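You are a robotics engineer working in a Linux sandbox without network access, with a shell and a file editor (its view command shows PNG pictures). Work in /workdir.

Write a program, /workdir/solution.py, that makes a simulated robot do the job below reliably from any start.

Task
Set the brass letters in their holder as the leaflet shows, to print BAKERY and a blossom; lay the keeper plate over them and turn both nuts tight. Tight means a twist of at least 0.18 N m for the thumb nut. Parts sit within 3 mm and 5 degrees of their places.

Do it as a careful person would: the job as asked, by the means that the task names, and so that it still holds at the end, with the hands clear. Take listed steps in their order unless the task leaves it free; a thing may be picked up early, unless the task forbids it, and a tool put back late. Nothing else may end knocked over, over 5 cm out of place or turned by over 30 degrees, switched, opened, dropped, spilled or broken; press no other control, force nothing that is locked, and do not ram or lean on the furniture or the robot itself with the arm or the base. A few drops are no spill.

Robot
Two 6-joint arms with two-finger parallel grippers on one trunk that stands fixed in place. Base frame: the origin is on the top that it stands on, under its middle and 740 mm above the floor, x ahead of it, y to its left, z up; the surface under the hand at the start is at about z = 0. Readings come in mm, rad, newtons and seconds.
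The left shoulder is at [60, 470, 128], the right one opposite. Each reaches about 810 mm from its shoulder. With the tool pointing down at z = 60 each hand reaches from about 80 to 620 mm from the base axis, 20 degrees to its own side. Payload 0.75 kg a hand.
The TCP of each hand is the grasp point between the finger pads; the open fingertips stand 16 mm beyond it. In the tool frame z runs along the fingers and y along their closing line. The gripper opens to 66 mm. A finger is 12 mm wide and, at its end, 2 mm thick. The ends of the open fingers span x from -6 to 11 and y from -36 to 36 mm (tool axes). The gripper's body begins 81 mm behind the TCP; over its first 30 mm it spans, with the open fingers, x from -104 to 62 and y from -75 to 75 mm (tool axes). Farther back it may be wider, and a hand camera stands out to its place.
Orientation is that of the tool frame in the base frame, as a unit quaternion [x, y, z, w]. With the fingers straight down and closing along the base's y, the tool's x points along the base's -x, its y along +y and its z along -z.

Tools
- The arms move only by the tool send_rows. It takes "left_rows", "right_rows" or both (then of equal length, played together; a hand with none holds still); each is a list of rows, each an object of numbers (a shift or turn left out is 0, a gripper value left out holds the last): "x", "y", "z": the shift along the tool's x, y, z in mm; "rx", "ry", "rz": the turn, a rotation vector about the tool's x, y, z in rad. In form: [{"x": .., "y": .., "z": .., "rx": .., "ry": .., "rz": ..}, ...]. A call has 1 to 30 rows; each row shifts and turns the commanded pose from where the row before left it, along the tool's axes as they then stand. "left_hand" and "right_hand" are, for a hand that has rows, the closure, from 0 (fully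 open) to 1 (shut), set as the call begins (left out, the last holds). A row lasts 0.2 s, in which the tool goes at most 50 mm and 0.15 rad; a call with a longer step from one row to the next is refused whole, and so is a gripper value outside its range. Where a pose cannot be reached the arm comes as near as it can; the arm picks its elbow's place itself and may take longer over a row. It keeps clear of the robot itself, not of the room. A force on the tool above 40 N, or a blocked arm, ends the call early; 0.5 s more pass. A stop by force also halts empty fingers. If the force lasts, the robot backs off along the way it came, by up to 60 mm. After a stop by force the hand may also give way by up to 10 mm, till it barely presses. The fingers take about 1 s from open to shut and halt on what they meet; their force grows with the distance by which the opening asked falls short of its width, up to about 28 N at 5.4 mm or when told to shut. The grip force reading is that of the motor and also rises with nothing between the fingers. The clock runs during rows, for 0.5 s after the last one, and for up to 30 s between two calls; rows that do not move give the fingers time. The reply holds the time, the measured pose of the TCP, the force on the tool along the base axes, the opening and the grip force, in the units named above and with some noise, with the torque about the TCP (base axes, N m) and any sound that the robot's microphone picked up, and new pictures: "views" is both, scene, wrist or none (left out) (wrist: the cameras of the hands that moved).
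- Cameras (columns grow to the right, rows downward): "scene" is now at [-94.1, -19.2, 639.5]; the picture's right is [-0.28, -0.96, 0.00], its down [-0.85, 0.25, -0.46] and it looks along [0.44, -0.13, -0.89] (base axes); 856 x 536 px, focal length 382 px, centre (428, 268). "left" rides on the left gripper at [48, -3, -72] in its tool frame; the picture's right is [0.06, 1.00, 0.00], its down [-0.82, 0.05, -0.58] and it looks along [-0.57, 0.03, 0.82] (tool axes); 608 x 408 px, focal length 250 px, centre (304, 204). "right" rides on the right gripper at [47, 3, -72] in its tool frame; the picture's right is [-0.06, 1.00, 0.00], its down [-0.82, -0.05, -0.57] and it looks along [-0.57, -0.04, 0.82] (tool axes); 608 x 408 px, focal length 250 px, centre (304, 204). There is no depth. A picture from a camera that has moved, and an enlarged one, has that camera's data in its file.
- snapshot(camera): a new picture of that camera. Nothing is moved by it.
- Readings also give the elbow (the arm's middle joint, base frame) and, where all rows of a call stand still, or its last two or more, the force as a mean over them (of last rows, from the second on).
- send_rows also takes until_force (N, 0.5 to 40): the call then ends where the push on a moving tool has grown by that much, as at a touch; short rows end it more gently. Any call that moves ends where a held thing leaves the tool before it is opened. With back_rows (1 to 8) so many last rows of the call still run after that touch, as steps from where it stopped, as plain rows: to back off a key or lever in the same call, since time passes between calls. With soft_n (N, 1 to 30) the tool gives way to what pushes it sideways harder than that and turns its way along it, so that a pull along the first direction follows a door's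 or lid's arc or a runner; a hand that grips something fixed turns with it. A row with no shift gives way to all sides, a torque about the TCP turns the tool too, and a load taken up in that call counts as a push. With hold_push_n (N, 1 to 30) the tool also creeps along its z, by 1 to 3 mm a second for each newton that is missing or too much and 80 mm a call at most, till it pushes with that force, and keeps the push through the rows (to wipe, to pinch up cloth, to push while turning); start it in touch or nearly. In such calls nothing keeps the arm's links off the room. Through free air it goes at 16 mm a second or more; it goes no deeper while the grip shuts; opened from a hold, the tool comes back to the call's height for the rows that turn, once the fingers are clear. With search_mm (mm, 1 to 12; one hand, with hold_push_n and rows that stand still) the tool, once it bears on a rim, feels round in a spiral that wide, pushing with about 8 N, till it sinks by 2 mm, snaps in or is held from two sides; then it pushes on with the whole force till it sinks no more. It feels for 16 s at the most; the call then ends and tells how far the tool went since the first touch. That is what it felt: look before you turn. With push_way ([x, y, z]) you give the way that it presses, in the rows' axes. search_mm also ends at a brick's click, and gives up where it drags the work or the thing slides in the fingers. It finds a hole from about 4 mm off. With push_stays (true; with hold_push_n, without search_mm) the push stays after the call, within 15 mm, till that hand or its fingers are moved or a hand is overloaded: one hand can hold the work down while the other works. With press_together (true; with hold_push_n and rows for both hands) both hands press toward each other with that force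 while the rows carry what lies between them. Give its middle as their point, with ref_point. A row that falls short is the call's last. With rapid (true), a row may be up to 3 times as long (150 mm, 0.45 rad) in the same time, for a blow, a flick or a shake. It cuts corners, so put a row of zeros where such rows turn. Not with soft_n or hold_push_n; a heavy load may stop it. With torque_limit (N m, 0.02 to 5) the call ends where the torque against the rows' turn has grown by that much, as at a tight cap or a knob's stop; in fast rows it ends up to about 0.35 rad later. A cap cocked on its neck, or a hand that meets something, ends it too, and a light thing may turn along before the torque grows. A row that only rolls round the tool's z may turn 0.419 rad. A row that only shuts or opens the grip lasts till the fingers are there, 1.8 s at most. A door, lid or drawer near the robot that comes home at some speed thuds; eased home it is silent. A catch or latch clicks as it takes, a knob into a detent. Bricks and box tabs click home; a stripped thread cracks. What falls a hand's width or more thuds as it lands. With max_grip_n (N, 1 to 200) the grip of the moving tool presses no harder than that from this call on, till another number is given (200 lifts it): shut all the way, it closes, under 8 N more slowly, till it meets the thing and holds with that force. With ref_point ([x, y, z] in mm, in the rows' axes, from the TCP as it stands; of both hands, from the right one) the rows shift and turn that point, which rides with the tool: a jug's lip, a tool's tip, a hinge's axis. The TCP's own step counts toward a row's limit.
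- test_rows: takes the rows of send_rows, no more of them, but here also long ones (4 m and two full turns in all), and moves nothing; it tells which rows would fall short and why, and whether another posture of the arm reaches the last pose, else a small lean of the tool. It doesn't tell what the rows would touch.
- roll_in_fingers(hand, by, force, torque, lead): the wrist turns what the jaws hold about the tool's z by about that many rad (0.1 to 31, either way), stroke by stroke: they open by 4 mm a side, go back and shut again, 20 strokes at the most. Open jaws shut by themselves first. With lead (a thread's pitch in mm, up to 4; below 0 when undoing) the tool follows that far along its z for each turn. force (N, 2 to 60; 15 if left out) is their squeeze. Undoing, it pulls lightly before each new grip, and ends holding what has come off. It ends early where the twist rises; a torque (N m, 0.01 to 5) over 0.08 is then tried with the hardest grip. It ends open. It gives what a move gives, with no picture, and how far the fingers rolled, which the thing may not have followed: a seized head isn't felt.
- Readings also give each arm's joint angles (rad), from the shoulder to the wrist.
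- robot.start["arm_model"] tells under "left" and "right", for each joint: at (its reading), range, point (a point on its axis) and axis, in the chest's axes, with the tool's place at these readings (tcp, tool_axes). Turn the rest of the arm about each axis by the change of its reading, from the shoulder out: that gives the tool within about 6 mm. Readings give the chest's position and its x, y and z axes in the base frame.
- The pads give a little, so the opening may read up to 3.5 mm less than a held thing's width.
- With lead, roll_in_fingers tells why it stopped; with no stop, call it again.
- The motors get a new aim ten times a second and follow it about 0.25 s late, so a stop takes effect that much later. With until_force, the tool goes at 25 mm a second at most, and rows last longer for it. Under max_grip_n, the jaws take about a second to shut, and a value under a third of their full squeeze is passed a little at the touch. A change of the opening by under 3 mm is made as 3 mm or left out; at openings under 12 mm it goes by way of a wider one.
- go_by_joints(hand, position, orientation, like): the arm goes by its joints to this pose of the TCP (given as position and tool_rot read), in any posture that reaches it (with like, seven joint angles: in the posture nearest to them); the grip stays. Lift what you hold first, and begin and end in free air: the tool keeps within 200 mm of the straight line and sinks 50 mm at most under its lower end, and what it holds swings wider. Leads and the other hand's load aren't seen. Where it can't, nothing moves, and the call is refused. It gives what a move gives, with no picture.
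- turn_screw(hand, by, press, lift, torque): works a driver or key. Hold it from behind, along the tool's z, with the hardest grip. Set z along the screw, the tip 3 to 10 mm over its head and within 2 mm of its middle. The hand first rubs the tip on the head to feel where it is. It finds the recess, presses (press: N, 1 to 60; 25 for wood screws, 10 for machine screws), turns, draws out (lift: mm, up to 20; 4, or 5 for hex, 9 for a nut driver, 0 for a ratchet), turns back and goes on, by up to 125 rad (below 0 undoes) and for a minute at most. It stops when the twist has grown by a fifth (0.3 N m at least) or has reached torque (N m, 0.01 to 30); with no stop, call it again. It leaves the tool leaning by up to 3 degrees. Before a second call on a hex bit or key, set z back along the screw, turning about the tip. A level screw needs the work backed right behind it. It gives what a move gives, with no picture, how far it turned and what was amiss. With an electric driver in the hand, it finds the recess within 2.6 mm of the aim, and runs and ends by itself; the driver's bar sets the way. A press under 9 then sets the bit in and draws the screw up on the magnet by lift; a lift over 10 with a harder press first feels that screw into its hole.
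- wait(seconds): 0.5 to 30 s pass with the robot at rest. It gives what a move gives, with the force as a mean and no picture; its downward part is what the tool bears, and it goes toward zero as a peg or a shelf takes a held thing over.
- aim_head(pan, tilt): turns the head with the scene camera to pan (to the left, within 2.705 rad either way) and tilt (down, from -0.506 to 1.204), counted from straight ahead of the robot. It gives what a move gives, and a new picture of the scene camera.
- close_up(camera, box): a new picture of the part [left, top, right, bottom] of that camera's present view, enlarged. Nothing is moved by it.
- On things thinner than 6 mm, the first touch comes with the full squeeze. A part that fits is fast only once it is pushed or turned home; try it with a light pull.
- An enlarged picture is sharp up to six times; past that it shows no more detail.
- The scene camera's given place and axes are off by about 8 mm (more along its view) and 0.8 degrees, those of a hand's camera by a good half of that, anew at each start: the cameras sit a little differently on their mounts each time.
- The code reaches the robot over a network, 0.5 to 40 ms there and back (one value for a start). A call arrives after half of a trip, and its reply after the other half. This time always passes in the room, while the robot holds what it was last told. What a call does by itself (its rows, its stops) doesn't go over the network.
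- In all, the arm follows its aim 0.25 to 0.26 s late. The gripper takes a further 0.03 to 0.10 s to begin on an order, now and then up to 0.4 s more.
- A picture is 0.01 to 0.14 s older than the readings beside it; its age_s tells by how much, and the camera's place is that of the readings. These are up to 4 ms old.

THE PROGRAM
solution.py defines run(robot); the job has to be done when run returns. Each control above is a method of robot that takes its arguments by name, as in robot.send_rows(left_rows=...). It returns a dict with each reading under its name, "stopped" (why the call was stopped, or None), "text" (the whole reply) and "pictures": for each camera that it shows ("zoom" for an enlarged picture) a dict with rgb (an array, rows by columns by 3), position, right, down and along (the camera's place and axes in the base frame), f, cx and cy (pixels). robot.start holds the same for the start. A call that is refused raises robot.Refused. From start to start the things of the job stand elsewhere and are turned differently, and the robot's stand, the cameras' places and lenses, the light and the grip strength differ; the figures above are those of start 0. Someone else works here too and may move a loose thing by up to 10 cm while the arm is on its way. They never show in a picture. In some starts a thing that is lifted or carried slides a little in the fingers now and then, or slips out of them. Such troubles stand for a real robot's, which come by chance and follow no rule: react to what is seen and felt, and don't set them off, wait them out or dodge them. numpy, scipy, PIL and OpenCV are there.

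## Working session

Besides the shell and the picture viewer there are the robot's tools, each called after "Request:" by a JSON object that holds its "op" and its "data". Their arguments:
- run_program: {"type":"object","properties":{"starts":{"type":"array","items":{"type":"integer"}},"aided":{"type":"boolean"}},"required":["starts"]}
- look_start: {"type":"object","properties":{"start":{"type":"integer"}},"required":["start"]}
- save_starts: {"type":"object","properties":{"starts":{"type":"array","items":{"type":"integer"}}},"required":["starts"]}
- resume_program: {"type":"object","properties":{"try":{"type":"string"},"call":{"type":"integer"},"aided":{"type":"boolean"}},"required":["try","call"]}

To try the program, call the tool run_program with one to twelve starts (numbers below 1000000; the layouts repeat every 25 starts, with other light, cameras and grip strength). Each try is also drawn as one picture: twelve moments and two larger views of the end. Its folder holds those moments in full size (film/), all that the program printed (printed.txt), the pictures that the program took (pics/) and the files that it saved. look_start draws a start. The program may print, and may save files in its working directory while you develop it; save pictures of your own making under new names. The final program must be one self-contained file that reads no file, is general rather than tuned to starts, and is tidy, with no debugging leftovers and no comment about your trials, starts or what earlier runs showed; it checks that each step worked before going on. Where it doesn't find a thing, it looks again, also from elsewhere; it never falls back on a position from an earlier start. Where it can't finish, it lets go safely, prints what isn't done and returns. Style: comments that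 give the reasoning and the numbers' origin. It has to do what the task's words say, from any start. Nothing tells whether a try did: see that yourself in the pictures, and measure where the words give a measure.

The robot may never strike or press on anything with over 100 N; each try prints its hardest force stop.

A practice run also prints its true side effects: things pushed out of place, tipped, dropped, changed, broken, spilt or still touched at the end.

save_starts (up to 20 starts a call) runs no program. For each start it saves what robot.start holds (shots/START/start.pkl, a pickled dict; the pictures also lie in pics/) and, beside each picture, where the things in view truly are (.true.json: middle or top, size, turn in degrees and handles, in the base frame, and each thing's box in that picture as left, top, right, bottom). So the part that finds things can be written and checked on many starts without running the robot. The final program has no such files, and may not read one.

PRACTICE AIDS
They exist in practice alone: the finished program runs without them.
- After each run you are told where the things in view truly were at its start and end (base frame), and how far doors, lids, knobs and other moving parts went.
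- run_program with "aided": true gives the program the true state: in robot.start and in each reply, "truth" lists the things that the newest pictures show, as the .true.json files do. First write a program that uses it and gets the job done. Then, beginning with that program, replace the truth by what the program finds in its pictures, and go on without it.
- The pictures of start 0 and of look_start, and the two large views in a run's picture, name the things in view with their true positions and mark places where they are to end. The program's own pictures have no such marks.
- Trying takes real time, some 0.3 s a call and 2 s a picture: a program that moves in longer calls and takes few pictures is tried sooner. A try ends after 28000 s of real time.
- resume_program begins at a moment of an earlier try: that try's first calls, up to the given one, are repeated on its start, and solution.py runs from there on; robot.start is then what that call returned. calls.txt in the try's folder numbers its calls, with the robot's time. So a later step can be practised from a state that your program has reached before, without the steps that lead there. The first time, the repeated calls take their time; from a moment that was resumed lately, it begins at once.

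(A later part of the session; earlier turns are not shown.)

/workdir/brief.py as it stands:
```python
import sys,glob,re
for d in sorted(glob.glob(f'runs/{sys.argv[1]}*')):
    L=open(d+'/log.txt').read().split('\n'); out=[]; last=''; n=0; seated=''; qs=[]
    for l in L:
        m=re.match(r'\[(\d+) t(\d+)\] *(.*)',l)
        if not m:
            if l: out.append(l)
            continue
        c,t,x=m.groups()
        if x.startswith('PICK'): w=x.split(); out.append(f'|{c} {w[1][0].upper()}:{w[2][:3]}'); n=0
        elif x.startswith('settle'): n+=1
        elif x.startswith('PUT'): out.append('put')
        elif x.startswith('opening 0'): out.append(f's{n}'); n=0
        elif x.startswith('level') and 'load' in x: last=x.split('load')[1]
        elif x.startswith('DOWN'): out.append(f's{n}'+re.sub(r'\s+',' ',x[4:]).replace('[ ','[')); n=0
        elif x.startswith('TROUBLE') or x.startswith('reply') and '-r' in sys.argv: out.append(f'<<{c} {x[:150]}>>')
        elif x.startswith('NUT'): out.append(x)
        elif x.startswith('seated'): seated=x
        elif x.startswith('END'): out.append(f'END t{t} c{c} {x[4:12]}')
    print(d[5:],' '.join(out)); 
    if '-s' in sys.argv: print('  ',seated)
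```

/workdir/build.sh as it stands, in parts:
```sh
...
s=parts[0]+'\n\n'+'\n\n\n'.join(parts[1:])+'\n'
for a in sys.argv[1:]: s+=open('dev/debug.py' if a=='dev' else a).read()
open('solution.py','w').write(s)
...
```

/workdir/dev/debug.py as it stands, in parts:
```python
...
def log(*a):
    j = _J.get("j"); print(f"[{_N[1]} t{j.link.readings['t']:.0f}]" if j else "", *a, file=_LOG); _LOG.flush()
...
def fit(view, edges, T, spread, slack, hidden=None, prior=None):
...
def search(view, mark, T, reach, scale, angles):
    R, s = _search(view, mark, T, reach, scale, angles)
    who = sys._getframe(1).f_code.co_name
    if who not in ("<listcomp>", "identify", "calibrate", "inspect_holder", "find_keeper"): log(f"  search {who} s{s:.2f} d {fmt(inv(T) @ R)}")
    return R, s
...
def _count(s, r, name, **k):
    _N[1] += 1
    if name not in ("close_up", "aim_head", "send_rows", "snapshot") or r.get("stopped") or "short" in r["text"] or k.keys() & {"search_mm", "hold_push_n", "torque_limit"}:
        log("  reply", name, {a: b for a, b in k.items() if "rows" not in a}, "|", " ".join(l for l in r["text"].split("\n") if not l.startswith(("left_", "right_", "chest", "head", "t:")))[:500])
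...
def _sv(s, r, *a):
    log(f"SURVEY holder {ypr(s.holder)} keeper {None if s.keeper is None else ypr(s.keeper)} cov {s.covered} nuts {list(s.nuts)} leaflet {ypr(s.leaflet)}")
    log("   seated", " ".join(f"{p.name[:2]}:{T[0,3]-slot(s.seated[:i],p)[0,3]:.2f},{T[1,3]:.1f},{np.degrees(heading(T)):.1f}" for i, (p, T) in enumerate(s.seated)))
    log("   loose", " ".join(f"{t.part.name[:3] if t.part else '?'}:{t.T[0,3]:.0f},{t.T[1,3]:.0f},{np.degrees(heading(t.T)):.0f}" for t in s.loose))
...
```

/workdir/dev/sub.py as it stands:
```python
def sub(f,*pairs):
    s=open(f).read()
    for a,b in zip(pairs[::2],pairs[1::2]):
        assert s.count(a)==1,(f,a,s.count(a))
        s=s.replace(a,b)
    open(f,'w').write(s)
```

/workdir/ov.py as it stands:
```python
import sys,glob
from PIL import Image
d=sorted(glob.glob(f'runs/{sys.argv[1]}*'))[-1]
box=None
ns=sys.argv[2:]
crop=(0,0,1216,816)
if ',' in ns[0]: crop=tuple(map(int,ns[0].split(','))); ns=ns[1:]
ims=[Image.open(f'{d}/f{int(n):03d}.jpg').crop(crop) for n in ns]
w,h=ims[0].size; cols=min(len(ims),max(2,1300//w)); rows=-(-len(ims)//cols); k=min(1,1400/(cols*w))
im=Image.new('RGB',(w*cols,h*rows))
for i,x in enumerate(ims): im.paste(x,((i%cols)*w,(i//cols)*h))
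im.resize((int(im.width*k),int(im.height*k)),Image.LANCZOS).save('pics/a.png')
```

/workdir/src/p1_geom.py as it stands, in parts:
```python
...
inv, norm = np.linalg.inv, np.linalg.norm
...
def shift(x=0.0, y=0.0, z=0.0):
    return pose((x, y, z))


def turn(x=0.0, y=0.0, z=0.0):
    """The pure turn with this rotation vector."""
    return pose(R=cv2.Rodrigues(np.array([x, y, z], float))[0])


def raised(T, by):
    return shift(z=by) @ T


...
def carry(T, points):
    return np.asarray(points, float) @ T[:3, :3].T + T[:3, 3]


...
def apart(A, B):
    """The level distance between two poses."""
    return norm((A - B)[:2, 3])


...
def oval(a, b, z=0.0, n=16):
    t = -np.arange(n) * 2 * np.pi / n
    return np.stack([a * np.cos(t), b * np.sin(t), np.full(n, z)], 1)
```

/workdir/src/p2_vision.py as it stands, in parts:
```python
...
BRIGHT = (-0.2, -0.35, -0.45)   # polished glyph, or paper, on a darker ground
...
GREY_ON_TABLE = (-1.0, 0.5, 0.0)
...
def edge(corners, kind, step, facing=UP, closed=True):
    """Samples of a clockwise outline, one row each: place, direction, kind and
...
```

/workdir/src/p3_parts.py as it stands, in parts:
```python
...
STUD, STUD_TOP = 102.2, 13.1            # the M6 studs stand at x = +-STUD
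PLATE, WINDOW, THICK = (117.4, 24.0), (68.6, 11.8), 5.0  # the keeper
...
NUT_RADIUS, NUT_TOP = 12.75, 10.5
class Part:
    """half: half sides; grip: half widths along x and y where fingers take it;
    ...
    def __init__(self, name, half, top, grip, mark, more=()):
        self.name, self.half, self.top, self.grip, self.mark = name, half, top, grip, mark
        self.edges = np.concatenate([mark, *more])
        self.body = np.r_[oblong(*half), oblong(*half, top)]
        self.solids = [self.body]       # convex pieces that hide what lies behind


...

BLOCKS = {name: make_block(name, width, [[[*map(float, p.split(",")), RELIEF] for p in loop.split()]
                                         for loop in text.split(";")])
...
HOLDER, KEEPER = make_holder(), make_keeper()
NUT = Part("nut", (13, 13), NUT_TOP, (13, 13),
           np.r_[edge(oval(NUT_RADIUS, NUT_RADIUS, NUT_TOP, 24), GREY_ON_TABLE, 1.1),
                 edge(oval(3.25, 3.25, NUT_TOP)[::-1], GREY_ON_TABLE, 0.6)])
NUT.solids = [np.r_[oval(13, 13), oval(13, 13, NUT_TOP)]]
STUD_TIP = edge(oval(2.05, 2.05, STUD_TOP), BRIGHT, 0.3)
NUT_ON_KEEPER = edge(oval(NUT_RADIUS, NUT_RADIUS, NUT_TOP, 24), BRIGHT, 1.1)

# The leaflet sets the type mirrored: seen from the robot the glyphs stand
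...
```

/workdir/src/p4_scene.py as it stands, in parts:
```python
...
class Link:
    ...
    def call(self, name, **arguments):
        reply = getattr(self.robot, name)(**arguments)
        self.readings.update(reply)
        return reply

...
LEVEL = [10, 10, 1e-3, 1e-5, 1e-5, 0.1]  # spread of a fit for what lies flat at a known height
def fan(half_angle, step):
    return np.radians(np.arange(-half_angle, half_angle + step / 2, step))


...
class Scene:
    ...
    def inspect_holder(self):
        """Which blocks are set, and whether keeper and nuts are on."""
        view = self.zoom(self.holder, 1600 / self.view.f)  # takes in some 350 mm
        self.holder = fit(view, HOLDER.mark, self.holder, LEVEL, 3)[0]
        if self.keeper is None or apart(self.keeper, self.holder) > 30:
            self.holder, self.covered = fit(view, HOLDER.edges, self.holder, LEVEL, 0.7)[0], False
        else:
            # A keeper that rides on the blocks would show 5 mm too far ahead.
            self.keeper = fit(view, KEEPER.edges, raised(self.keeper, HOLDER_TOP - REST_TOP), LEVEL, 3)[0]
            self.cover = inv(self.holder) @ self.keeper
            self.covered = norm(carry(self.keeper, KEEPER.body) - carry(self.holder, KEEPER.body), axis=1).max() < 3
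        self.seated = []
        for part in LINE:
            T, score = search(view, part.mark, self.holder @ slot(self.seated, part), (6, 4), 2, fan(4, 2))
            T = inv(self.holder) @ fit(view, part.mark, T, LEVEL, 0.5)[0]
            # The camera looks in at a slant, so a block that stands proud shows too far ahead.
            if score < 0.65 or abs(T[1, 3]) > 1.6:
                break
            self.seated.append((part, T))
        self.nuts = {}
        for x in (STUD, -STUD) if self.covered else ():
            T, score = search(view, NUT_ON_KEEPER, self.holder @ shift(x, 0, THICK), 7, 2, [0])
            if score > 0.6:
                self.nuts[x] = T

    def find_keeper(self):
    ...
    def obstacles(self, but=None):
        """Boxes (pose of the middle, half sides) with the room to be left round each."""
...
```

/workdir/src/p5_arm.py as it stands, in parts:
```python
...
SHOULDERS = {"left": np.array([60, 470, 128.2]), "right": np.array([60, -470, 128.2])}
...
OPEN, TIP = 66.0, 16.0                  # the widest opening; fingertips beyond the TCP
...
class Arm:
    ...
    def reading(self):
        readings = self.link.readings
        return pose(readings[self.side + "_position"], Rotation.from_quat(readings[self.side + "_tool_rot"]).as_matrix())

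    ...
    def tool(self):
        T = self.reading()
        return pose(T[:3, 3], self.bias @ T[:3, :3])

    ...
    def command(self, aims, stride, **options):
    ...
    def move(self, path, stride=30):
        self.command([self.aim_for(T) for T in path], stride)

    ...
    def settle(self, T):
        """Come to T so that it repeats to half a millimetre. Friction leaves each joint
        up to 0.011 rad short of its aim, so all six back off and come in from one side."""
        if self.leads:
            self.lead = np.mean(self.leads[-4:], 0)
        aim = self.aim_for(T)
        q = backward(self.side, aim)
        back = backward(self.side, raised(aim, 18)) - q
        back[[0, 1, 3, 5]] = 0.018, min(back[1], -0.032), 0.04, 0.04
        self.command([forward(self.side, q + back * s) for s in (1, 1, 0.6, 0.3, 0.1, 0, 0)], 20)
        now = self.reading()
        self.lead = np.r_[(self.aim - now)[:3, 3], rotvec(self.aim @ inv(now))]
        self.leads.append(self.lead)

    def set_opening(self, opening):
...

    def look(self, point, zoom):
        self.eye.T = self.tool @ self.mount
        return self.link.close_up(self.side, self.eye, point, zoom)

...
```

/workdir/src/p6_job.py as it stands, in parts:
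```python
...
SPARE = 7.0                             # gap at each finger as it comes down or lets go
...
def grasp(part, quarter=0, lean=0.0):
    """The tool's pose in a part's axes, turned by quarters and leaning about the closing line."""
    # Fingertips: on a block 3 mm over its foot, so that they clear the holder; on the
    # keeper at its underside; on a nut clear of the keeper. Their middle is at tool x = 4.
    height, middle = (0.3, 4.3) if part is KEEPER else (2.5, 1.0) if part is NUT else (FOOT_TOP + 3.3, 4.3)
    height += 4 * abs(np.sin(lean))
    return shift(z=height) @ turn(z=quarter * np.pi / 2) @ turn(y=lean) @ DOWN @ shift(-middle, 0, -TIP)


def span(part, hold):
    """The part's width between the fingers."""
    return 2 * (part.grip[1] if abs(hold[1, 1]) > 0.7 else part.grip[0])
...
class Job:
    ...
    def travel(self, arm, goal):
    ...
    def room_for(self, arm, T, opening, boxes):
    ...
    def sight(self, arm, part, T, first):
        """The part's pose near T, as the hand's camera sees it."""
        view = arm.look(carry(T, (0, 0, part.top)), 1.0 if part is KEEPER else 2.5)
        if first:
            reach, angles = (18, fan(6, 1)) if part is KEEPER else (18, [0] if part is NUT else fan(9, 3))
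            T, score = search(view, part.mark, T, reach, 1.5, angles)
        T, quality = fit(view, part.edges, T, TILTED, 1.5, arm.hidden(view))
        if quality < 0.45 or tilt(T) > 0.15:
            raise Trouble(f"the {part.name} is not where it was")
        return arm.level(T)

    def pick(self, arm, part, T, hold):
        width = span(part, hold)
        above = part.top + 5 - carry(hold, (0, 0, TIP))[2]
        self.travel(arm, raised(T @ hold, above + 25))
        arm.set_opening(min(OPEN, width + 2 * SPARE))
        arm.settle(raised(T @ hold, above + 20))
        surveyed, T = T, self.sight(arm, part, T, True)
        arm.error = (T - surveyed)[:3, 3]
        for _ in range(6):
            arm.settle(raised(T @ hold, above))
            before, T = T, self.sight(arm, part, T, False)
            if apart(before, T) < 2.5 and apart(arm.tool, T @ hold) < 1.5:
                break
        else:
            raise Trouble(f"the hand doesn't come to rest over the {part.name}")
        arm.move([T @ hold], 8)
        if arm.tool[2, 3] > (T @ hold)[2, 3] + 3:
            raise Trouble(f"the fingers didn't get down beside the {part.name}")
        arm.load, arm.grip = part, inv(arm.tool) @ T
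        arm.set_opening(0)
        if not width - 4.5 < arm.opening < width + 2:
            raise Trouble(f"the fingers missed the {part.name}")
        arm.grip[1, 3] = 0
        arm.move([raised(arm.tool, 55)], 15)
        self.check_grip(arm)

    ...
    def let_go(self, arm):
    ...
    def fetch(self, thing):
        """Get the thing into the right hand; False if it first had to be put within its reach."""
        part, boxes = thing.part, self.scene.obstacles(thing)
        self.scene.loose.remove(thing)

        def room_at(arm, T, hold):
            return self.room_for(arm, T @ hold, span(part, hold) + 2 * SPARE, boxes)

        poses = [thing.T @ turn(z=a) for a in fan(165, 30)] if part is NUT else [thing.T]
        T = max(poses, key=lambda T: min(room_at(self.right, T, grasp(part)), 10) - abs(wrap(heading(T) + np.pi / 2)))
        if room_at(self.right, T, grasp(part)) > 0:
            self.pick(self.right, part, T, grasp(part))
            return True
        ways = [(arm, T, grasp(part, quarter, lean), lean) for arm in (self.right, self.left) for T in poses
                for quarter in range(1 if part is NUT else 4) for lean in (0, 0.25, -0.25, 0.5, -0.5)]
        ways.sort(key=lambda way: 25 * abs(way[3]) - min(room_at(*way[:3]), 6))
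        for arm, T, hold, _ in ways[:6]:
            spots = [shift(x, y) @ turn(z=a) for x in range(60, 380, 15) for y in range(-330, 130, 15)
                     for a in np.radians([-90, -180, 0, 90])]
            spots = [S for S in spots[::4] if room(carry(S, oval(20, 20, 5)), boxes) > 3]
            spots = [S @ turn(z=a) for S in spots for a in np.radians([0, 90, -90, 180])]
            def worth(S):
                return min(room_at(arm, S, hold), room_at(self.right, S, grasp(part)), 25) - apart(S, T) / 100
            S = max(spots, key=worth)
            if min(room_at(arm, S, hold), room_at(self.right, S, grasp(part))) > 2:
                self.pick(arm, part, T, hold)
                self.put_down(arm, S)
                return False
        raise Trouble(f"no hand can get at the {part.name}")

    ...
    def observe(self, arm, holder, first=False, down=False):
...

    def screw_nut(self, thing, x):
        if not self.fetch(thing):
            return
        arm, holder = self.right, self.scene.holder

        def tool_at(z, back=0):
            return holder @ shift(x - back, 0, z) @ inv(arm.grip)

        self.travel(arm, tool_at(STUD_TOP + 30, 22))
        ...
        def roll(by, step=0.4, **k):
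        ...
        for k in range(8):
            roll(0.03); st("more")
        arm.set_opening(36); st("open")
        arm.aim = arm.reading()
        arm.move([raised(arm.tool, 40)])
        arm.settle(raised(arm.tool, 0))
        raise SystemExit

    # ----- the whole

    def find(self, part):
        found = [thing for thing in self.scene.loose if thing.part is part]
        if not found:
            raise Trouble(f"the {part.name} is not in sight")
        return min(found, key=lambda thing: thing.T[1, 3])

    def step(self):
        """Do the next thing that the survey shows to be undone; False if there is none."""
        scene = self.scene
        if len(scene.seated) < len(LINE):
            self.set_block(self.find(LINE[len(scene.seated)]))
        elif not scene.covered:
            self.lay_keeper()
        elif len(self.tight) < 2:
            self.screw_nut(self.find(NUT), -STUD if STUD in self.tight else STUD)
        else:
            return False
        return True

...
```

View /workdir/pics/a.png

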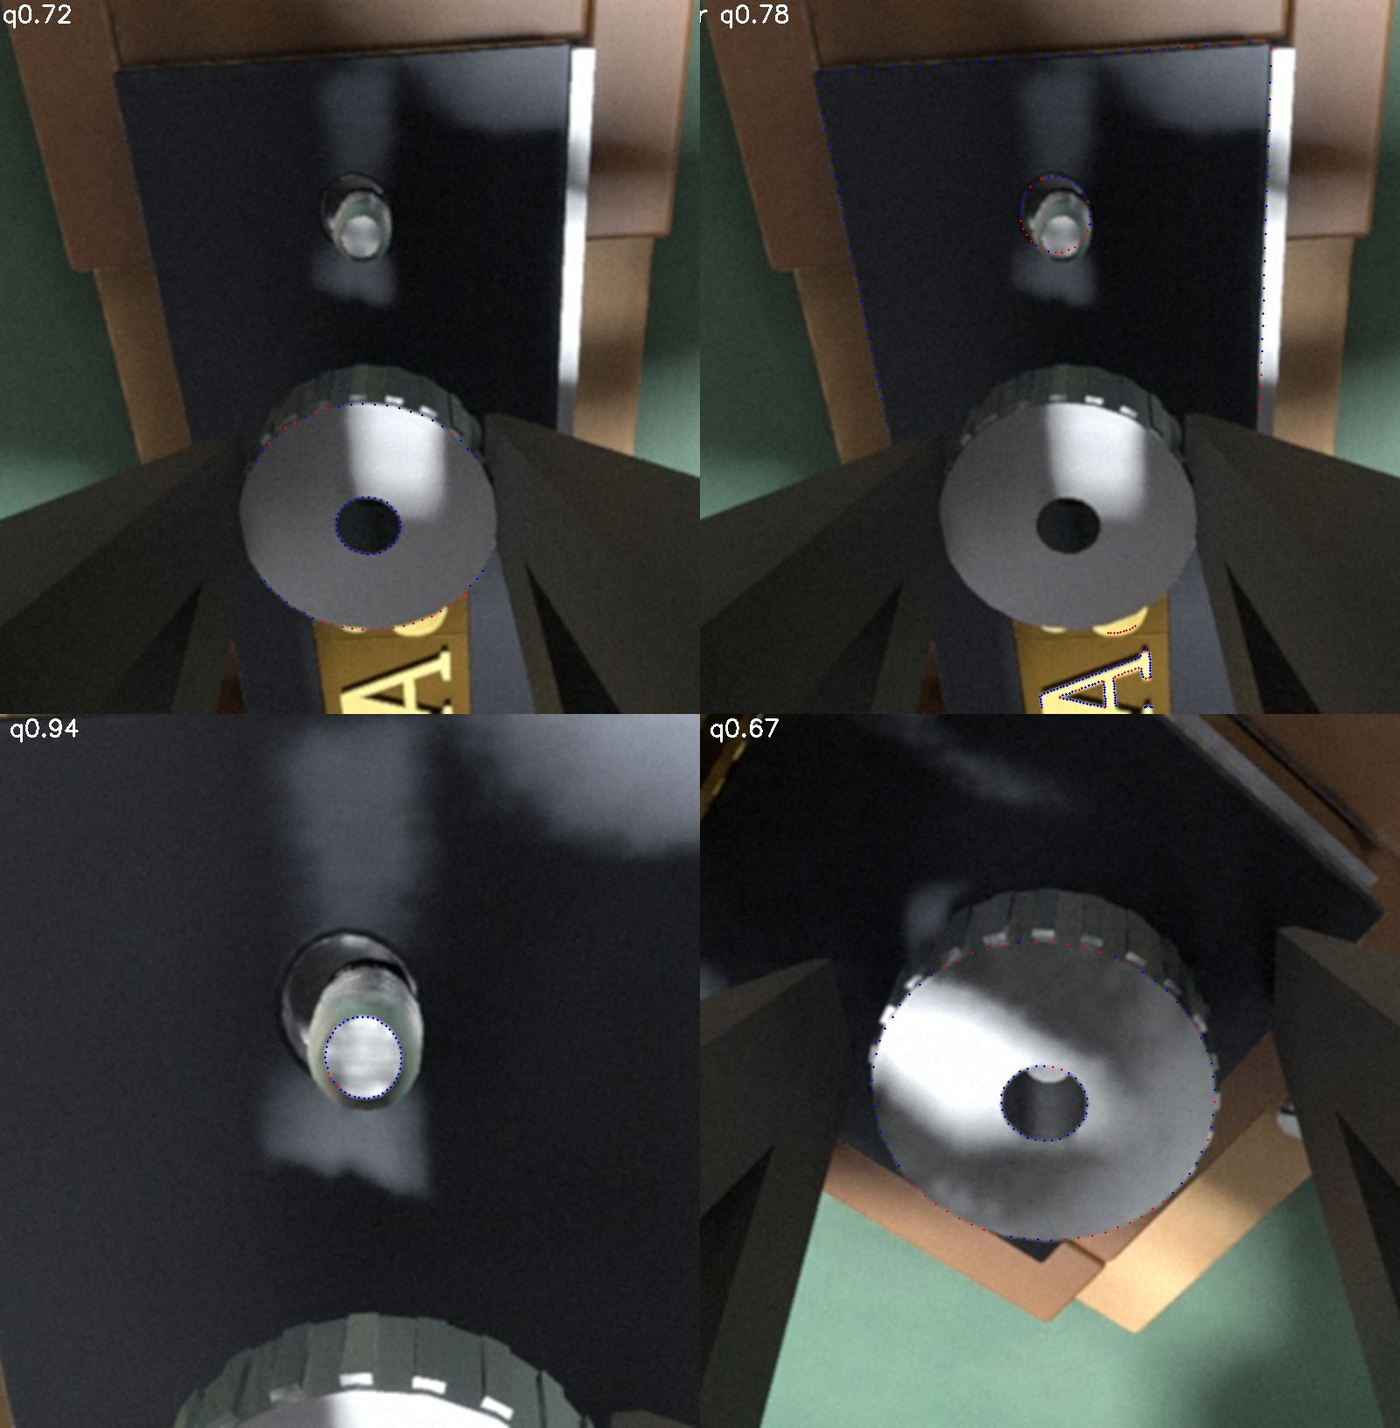

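```bash
cd /workdir
python3 - <<'EOF'
exec(open('dev/sub.py').read())
s=open('src/p6_job.py').read()
a=s.index("    def screw_nut("); b=s.index("    # ----- the whole")
s=s[:a]+'''    # ----- the nuts

    def sweep(self, arm, x):
        """The headings, first and last, between which the hand can turn a nut on this stud."""
        stud = shift(*carry(self.scene.holder, (x, 0, THICK)))
        outward = np.arctan2(*(stud[:2, 3] - SHOULDERS[arm.side][:2])[::-1])
        tall = [box for box in self.scene.obstacles() if box[1][2] > 50]
        runs = itertools.groupby(outward - np.arange(0.4, 5.9, 0.1),
                                 lambda a: self.room_for(arm, stud @ turn(z=a) @ grasp(NUT), OPEN, tall) > 0)
        headings = max((list(run) for free, run in runs if free), key=len)
        return headings[0], headings[-1]

    def start_nut(self, thing, x):
        """Set a nut on its stud and give it a first turn, so that it stays there."""
        if not self.fetch(thing):
            return
        arm, holder = self.right, self.scene.holder
        first, last = self.sweep(arm, x)
        facing = np.clip(-np.pi / 2, last + 1.5, first)

        def tool_at(z, back=0):
            return shift(*carry(holder, (x, 0, STUD_TOP + z))) @ turn(z=facing) @ shift(-back) @ inv(arm.grip)

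        # From straight above, the nut would hide the stud.
        self.travel(arm, tool_at(30, 22))
        arm.settle(tool_at(18, 22))
        holder = self.observe(arm, holder, True)
        arm.settle(tool_at(10, 22))
        holder = self.observe(arm, holder)
        view = arm.look(carry(holder, (x, 0, STUD_TOP)), 4)
        T, score = search(view, STUD_TIP, holder @ shift(x), 3.5, 5, [0])
        if score > 0.5:
            holder = fit(view, STUD_TIP, T, LEVEL, 0.3)[0] @ shift(-x)
        for _ in range(8):
            arm.settle(tool_at(5))
            if apart(arm.tool, tool_at(0)) < 0.7:
                break
        arm.move([tool_at(-4)], 3)
        arm.roll(facing - last, 0.3)
        self.let_go(arm)

    def tighten(self, x):
        arm = self.right
        first, last = self.sweep(arm, x)
        T, hold = shift(*self.scene.nuts[x][:3, 3]) @ turn(z=first), grasp(SET_NUT)
        T = self.reach(arm, SET_NUT, T, hold)
        for k in range(40):
            arm.set_opening(0)
            stopped = arm.roll(first - last, 0.2)
            log("NUT", stopped, arm.tool[:3, 3], np.array(self.link.readings['right_torque'])*100)
            if stopped:
                break
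            arm.set_opening(2 * NUT_RADIUS + 2 * SPARE)
            arm.roll(last - first)
            sunk = (first - last) / (2 * np.pi)
            arm.command([raised(arm.aim, -sunk)], 5)
            T = self.sight(arm, SET_NUT, raised(T, -sunk), False)
            miss = (arm.tool - T @ hold)[:3, 3]
            log("NUT miss", miss)
            if norm(miss[:2]) > 2.5 or abs(miss[2]) > 1.5:
                arm.move([raised(arm.tool, 30)], 15)
                T = self.reach(arm, SET_NUT, T, hold)
        for k in range(14):
            arm.roll(0.025)
            log("NUT more", self.link.readings['right_joint angles'][6], arm.tool[:3, 3], np.array(self.link.readings['right_torque'])*100, arm.opening)
            if self.link.readings['right_torque'][2] > 0.6: break
        self.let_go(arm)
        self.tight.add(x)

'''+s[b:]
open('src/p6_job.py','w').write(s)
sub('src/p6_job.py',
"""    def pick(self, arm, part, T, hold):
        width = span(part, hold)
""",'''    def reach(self, arm, part, T, hold):
        """Bring the open fingers down beside the part; returns its pose as the hand sees it."""
        width = span(part, hold)
''',
"""        arm.load, arm.grip = part, inv(arm.tool) @ T
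""","""        return T

    def pick(self, arm, part, T, hold):
        T, width = self.reach(arm, part, T, hold), span(part, hold)
        arm.load, arm.grip = part, inv(arm.tool) @ T
""",
"(2.5, 1.0) if part is NUT else","(3.5, 1.0) if part.round else",
"[0] if part is NUT else fan(9, 3)","[0] if part.round else fan(9, 3)",
"""            self.screw_nut(self.find(NUT), -STUD if STUD in self.tight else STUD)
""","""            x = -STUD if STUD in self.tight else STUD
            if x in scene.nuts:
                self.tighten(x)
            else:
                self.start_nut(self.find(NUT), x)
""")
sub('src/p3_parts.py',
"""        self.solids = [self.body] ""","""        self.round = False
        self.solids = [self.body] """,
"""NUT = Part("nut", (13, 13), NUT_TOP, (13, 13),
           np.r_[edge(oval(NUT_RADIUS, NUT_RADIUS, NUT_TOP, 24), GREY_ON_TABLE, 1.1),
                 edge(oval(3.25, 3.25, NUT_TOP)[::-1], GREY_ON_TABLE, 0.6)])
NUT.solids = [np.r_[oval(13, 13), oval(13, 13, NUT_TOP)]]
""","""NUT, SET_NUT = make_nut(GREY_ON_TABLE), make_nut(BRIGHT)  # on the table, and on the black keeper
""",
"""NUT_ON_KEEPER = edge(oval(NUT_RADIUS, NUT_RADIUS, NUT_TOP, 24), BRIGHT, 1.1)
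""","",
"""BLOCKS = {name:""",'''def make_nut(kind):
    mark = np.r_[edge(oval(NUT_RADIUS, NUT_RADIUS, NUT_TOP, 24), kind, 1.1),
                 edge(oval(3.25, 3.25, NUT_TOP)[::-1], kind, 0.6)]
    part = Part("nut", (13, 13), NUT_TOP, (13, 13), mark)
    part.round, part.solids = True, [np.r_[oval(13, 13), oval(13, 13, NUT_TOP)]]
    return part


BLOCKS = {name:''')
sub('src/p4_scene.py',
"""            T, score = search(view, NUT_ON_KEEPER, self.holder @ shift(x, 0, THICK), 7, 2, [0])
            if score > 0.6:
                self.nuts[x] = T
""","""            # Slide the outline up the stud to the height at which it fits best.
            found = [search(view, SET_NUT.mark, self.holder @ shift(x, 0, z), 1.5, 2, [0]) for z in range(4, 16, 2)]
            T, score = max(found, key=lambda f: f[1])
            if score > 0.55:
                self.nuts[x] = fit(view, SET_NUT.mark, T, [0.05, 0.05, 5, 1e-5, 1e-5, 1e-5], 0.7,
                                   prior=self.holder @ shift(x, 0, THICK))[0]
""")
sub('src/p5_arm.py',
"""        back[[0, 1, 3, 5]] = 0.018, min(back[1], -0.032), 0.04, 0.04
""","""        # The waist swings away from the mast, and the forearm's roll undoes most of that.
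        away = np.sign(np.cross(aim[:3, 3] - SHOULDERS[self.side], aim[:3, 3])[2])
        back[[0, 1, 3, 5]] = 0.018 * away, min(back[1], -0.032), -0.035 * away, 0.04
""",
"""    def look(self""",'''    def roll(self, angle, torque=None):
        """Turn about the tool's z, clockwise from above; True if this torque (N m) ended it."""
        n = int(abs(angle) / (0.2 if torque else 0.4)) + 1
        limit = {"torque_limit": torque} if torque else {}
        stopped = self.link.call("send_rows", **{self.side + "_rows": [{"rz": float(angle / n)}] * n}, **limit)["stopped"]
        self.aim = self.reading() if stopped else self.aim @ turn(z=angle)
        return bool(stopped)

    def look(self''')
sub('dev/debug.py',"nuts {list(s.nuts)}","nuts {[(inv(s.holder)@T)[:3,3] for T in s.nuts.values()]}",
''' or k.keys() & {"search_mm", "hold_push_n", "torque_limit"}''',''' or k.keys() & {"search_mm", "hold_push_n"}''')
EOF
./build.sh dev
```

```text
1154 lines
```

Request:
{"op": "resume_program", "data": {"try": "013_start0", "call": 336}}

```text
start 0: the program ran to its end; ended at 738 s after 134 calls; force stops 0; side effects: type nut0 is still touched; picture: runs/016_start0/film.png
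truly, at the start (base frame, mm): letter b block middle [324.0, 171.0, 12.0], turned 20.0 degrees; letter a block middle [-9.0, -131.0, 12.0], turned 118.0 degrees; letter k block middle [179.0, 214.0, 12.0], turned -90.0 degrees; letter e block middle [277.0, 20.0, 12.0], turned -103.0 degrees; letter r block middle [223.0, -477.0, 12.0], turned 126.0 degrees; letter y block middle [154.0, 119.0, 12.0], turned -99.0 degrees; blossom block middle [201.0, -341.0, 12.0], turned -2.0 degrees; keeper plate middle [255.0, -193.0, 17.0], turned -91.0 degrees; thumb nut middle [101.0, 333.0, 5.0], turned 2.0 degrees; thumb nut middle [288.0, -357.0, 5.0], turned 45.0 degrees; leaflet middle [478.0, -164.0, 133.0], turned -102.0 degrees; keeper rest middle [255.0, -193.0, 7.0], turned -91.0 degrees; type holder middle [160.0, -110.0, 20.0], turned -90.0 degrees; letter p block middle [70.0, 80.0, 12.0], turned -86.0 degrees; letter f block middle [80.0, -380.0, 12.0], turned -85.0 degrees; gold foil reel middle [560.0, -440.0, 50.0], turned 90.0 degrees
truly, at the end (base frame, mm): letter b block middle [160.0, -170.0, 26.0], turned -90.0 degrees; letter a block middle [160.0, -151.0, 26.0], turned -90.0 degrees; letter k block middle [160.0, -131.0, 26.0], turned -90.0 degrees; letter e block middle [160.0, -112.0, 26.0], turned -90.0 degrees; letter r block middle [160.0, -93.0, 26.0], turned -90.0 degrees; letter y block middle [160.0, -73.0, 26.0], turned -90.0 degrees; blossom block middle [160.0, -53.0, 26.0], turned 90.0 degrees; keeper plate middle [161.0, -111.0, 24.0], turned -90.0 degrees; thumb nut middle [233.0, 32.0, 48.0], turned -104.0 degrees; thumb nut middle [160.0, -213.0, 32.0], turned -17.0 degrees; type holder middle [160.0, -110.0, 20.0], turned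 -90.0 degrees; letter p block middle [70.0, 80.0, 12.0], turned -86.0 degrees; keeper rest middle [255.0, -193.0, 7.0], turned -91.0 degrees; letter f block middle [80.0, -380.0, 12.0], turned -85.0 degrees; leaflet middle [478.0, -164.0, 133.0], turned -102.0 degrees; silver foil reel middle [540.0, -520.0, 30.0], turned 90.0 degrees
truly, parts that move: cake slice blank right side turns from 90 (shut) to 0 (open) degrees: -0 at the start, -0 to -0 on the way, -0 at the end; cake slice blank right ear turns from 107 (shut) to 0 (open) degrees: -0 at the start, -0 to -0 on the way, -0 at the end; cake slice blank heel wall turns from 90 (shut) to 0 (open) degrees: -0 at the start, -0 to -0 on the way, -0 at the end
the nut sits badly in the fingers
```

```bash
cd /workdir && grep "NUT\|SURVEY\|TROUBLE" runs/016_start0/log.txt | sed 's/SURVEY holder.*cov/SV/;s/leaflet.*//' | cut -c1-160; tail -8 runs/016_start0/log.txt | cut -c1-150; python3 ov.py 016 300,100,900,700 $(ls runs/016_start0/f*.jpg | tail -2 | sed 's/.*f0*\([0-9]*\).jpg/\1/')
```

```text
[23 t519] SV True nuts [] 
[53 t576] SV True nuts [array([102.2,  -0. ,  11.6])] 
[63 t603] NUT False [ 159.9 -215.9   53.6] [ 10. -21.  11.]
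[67 t609] NUT miss [-0.7 -0.5 -0.2]
[69 t618] NUT False [ 159.9 -216.5   52.6] [ 11. -17.  13.]
[73 t624] NUT miss [-1.1 -0.9 -0.4]
[75 t634] NUT False [ 160.  -217.4   51.6] [  9. -22.  13.]
[79 t640] NUT miss [-0.6 -0.9 -0.5]
[81 t649] NUT False [ 160.  -216.9   50.7] [  3. -21.  10.]
[85 t655] NUT miss [-0.5 -0.5 -0.7]
[87 t665] NUT False [ 160.  -216.7   49.3] [-10. -10.  13.]
[91 t671] NUT miss [-0.8  1.1 -0.9]
[93 t681] NUT False [ 159.7 -215.9   48.2] [ 11. -10.   6.]
[97 t687] NUT miss [-1.3  0.  -1.2]
[99 t694] NUT True [ 159.7 -216.9   47.9] [ -9.   7. -13.]
[100 t694] NUT more 0.22 [ 159.7 -216.9   47.9] [-4. 15. 34.] 24.1
[101 t695] NUT more 0.23 [ 159.7 -216.9   47.8] [-13.  -4.  43.] 24.1
[102 t696] NUT more 0.258 [ 159.5 -217.    47.8] [ 2. -6. 45.] 24.1
[103 t697] NUT more 0.276 [ 159.4 -217.1   47.8] [-3. -9. 40.] 24.5
[104 t697] NUT more 0.3 [ 159.1 -217.3   47.7] [ 0. -4. 43.] 24.5
[105 t698] NUT more 0.339 [ 158.8 -217.5   47.7] [-7. 11. 31.] 24.5
[106 t699] NUT more 0.365 [ 158.7 -217.7   47.7] [ 7. -2. 36.] 24.5
[107 t700] NUT more 0.384 [ 158.6 -217.8   47.5] [ 9. -8. 36.] 24.5
[108 t700] NUT more 0.415 [ 158.3 -218.    47.5] [ 9.  9. 29.] 24.8
[109 t701] NUT more 0.452 [ 158.1 -218.1   47.6] [ 8. -1. 15.] 24.5
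[110 t702] NUT more 0.466 [ 157.9 -218.1   47.6] [-16.   8.  19.] 24.5
[111 t702] NUT more 0.492 [ 157.7 -218.1   47.6] [-1.  4. 23.] 24.1
[112 t703] NUT more 0.52 [ 157.2 -218.3   47.3] [10.  1. 19.] 24.1
[113 t704] NUT more 0.539 [ 157.  -218.3   47.3] [-8. 10. 22.] 24.1
[120 t713] SV True nuts [array([102.2,  -0. ,   6.3])] 
[134 t738] TROUBLE the nut sits badly in the fingers
[131 t734]  move left [ 90.2 328.8  77.7] err [-2.   5.6 -7. ] r[ 1.   0.4 -0.3] F[-0.1  0.4 -3.6]
[132 t734]   fit21 check_grip q0.77 d [-0.1  0.   0.3] r[0.2 0.4 0.4]
[132 t734]   grip [  0.7   0.  -19.3] r[0.4 0.7 0.6] w24.1
[132 t734] PUT left [240.  30.   0.] h-0.0 tilt[0. 0.]
[133 t738]  move left [228.3  24.7  63.8] err [-2.5  2.1  1.5] r[1.1 0.  0.1] F[ 0.3 -0.3  1.4]
[134 t738]   fit22 check_grip q0.36 d [ 0.1 -0.   0.3] r[-0.   0.2  0.1]
[134 t738] TROUBLE the nut sits badly in the fingers
[134 t738] END cpu 19.62709685
```

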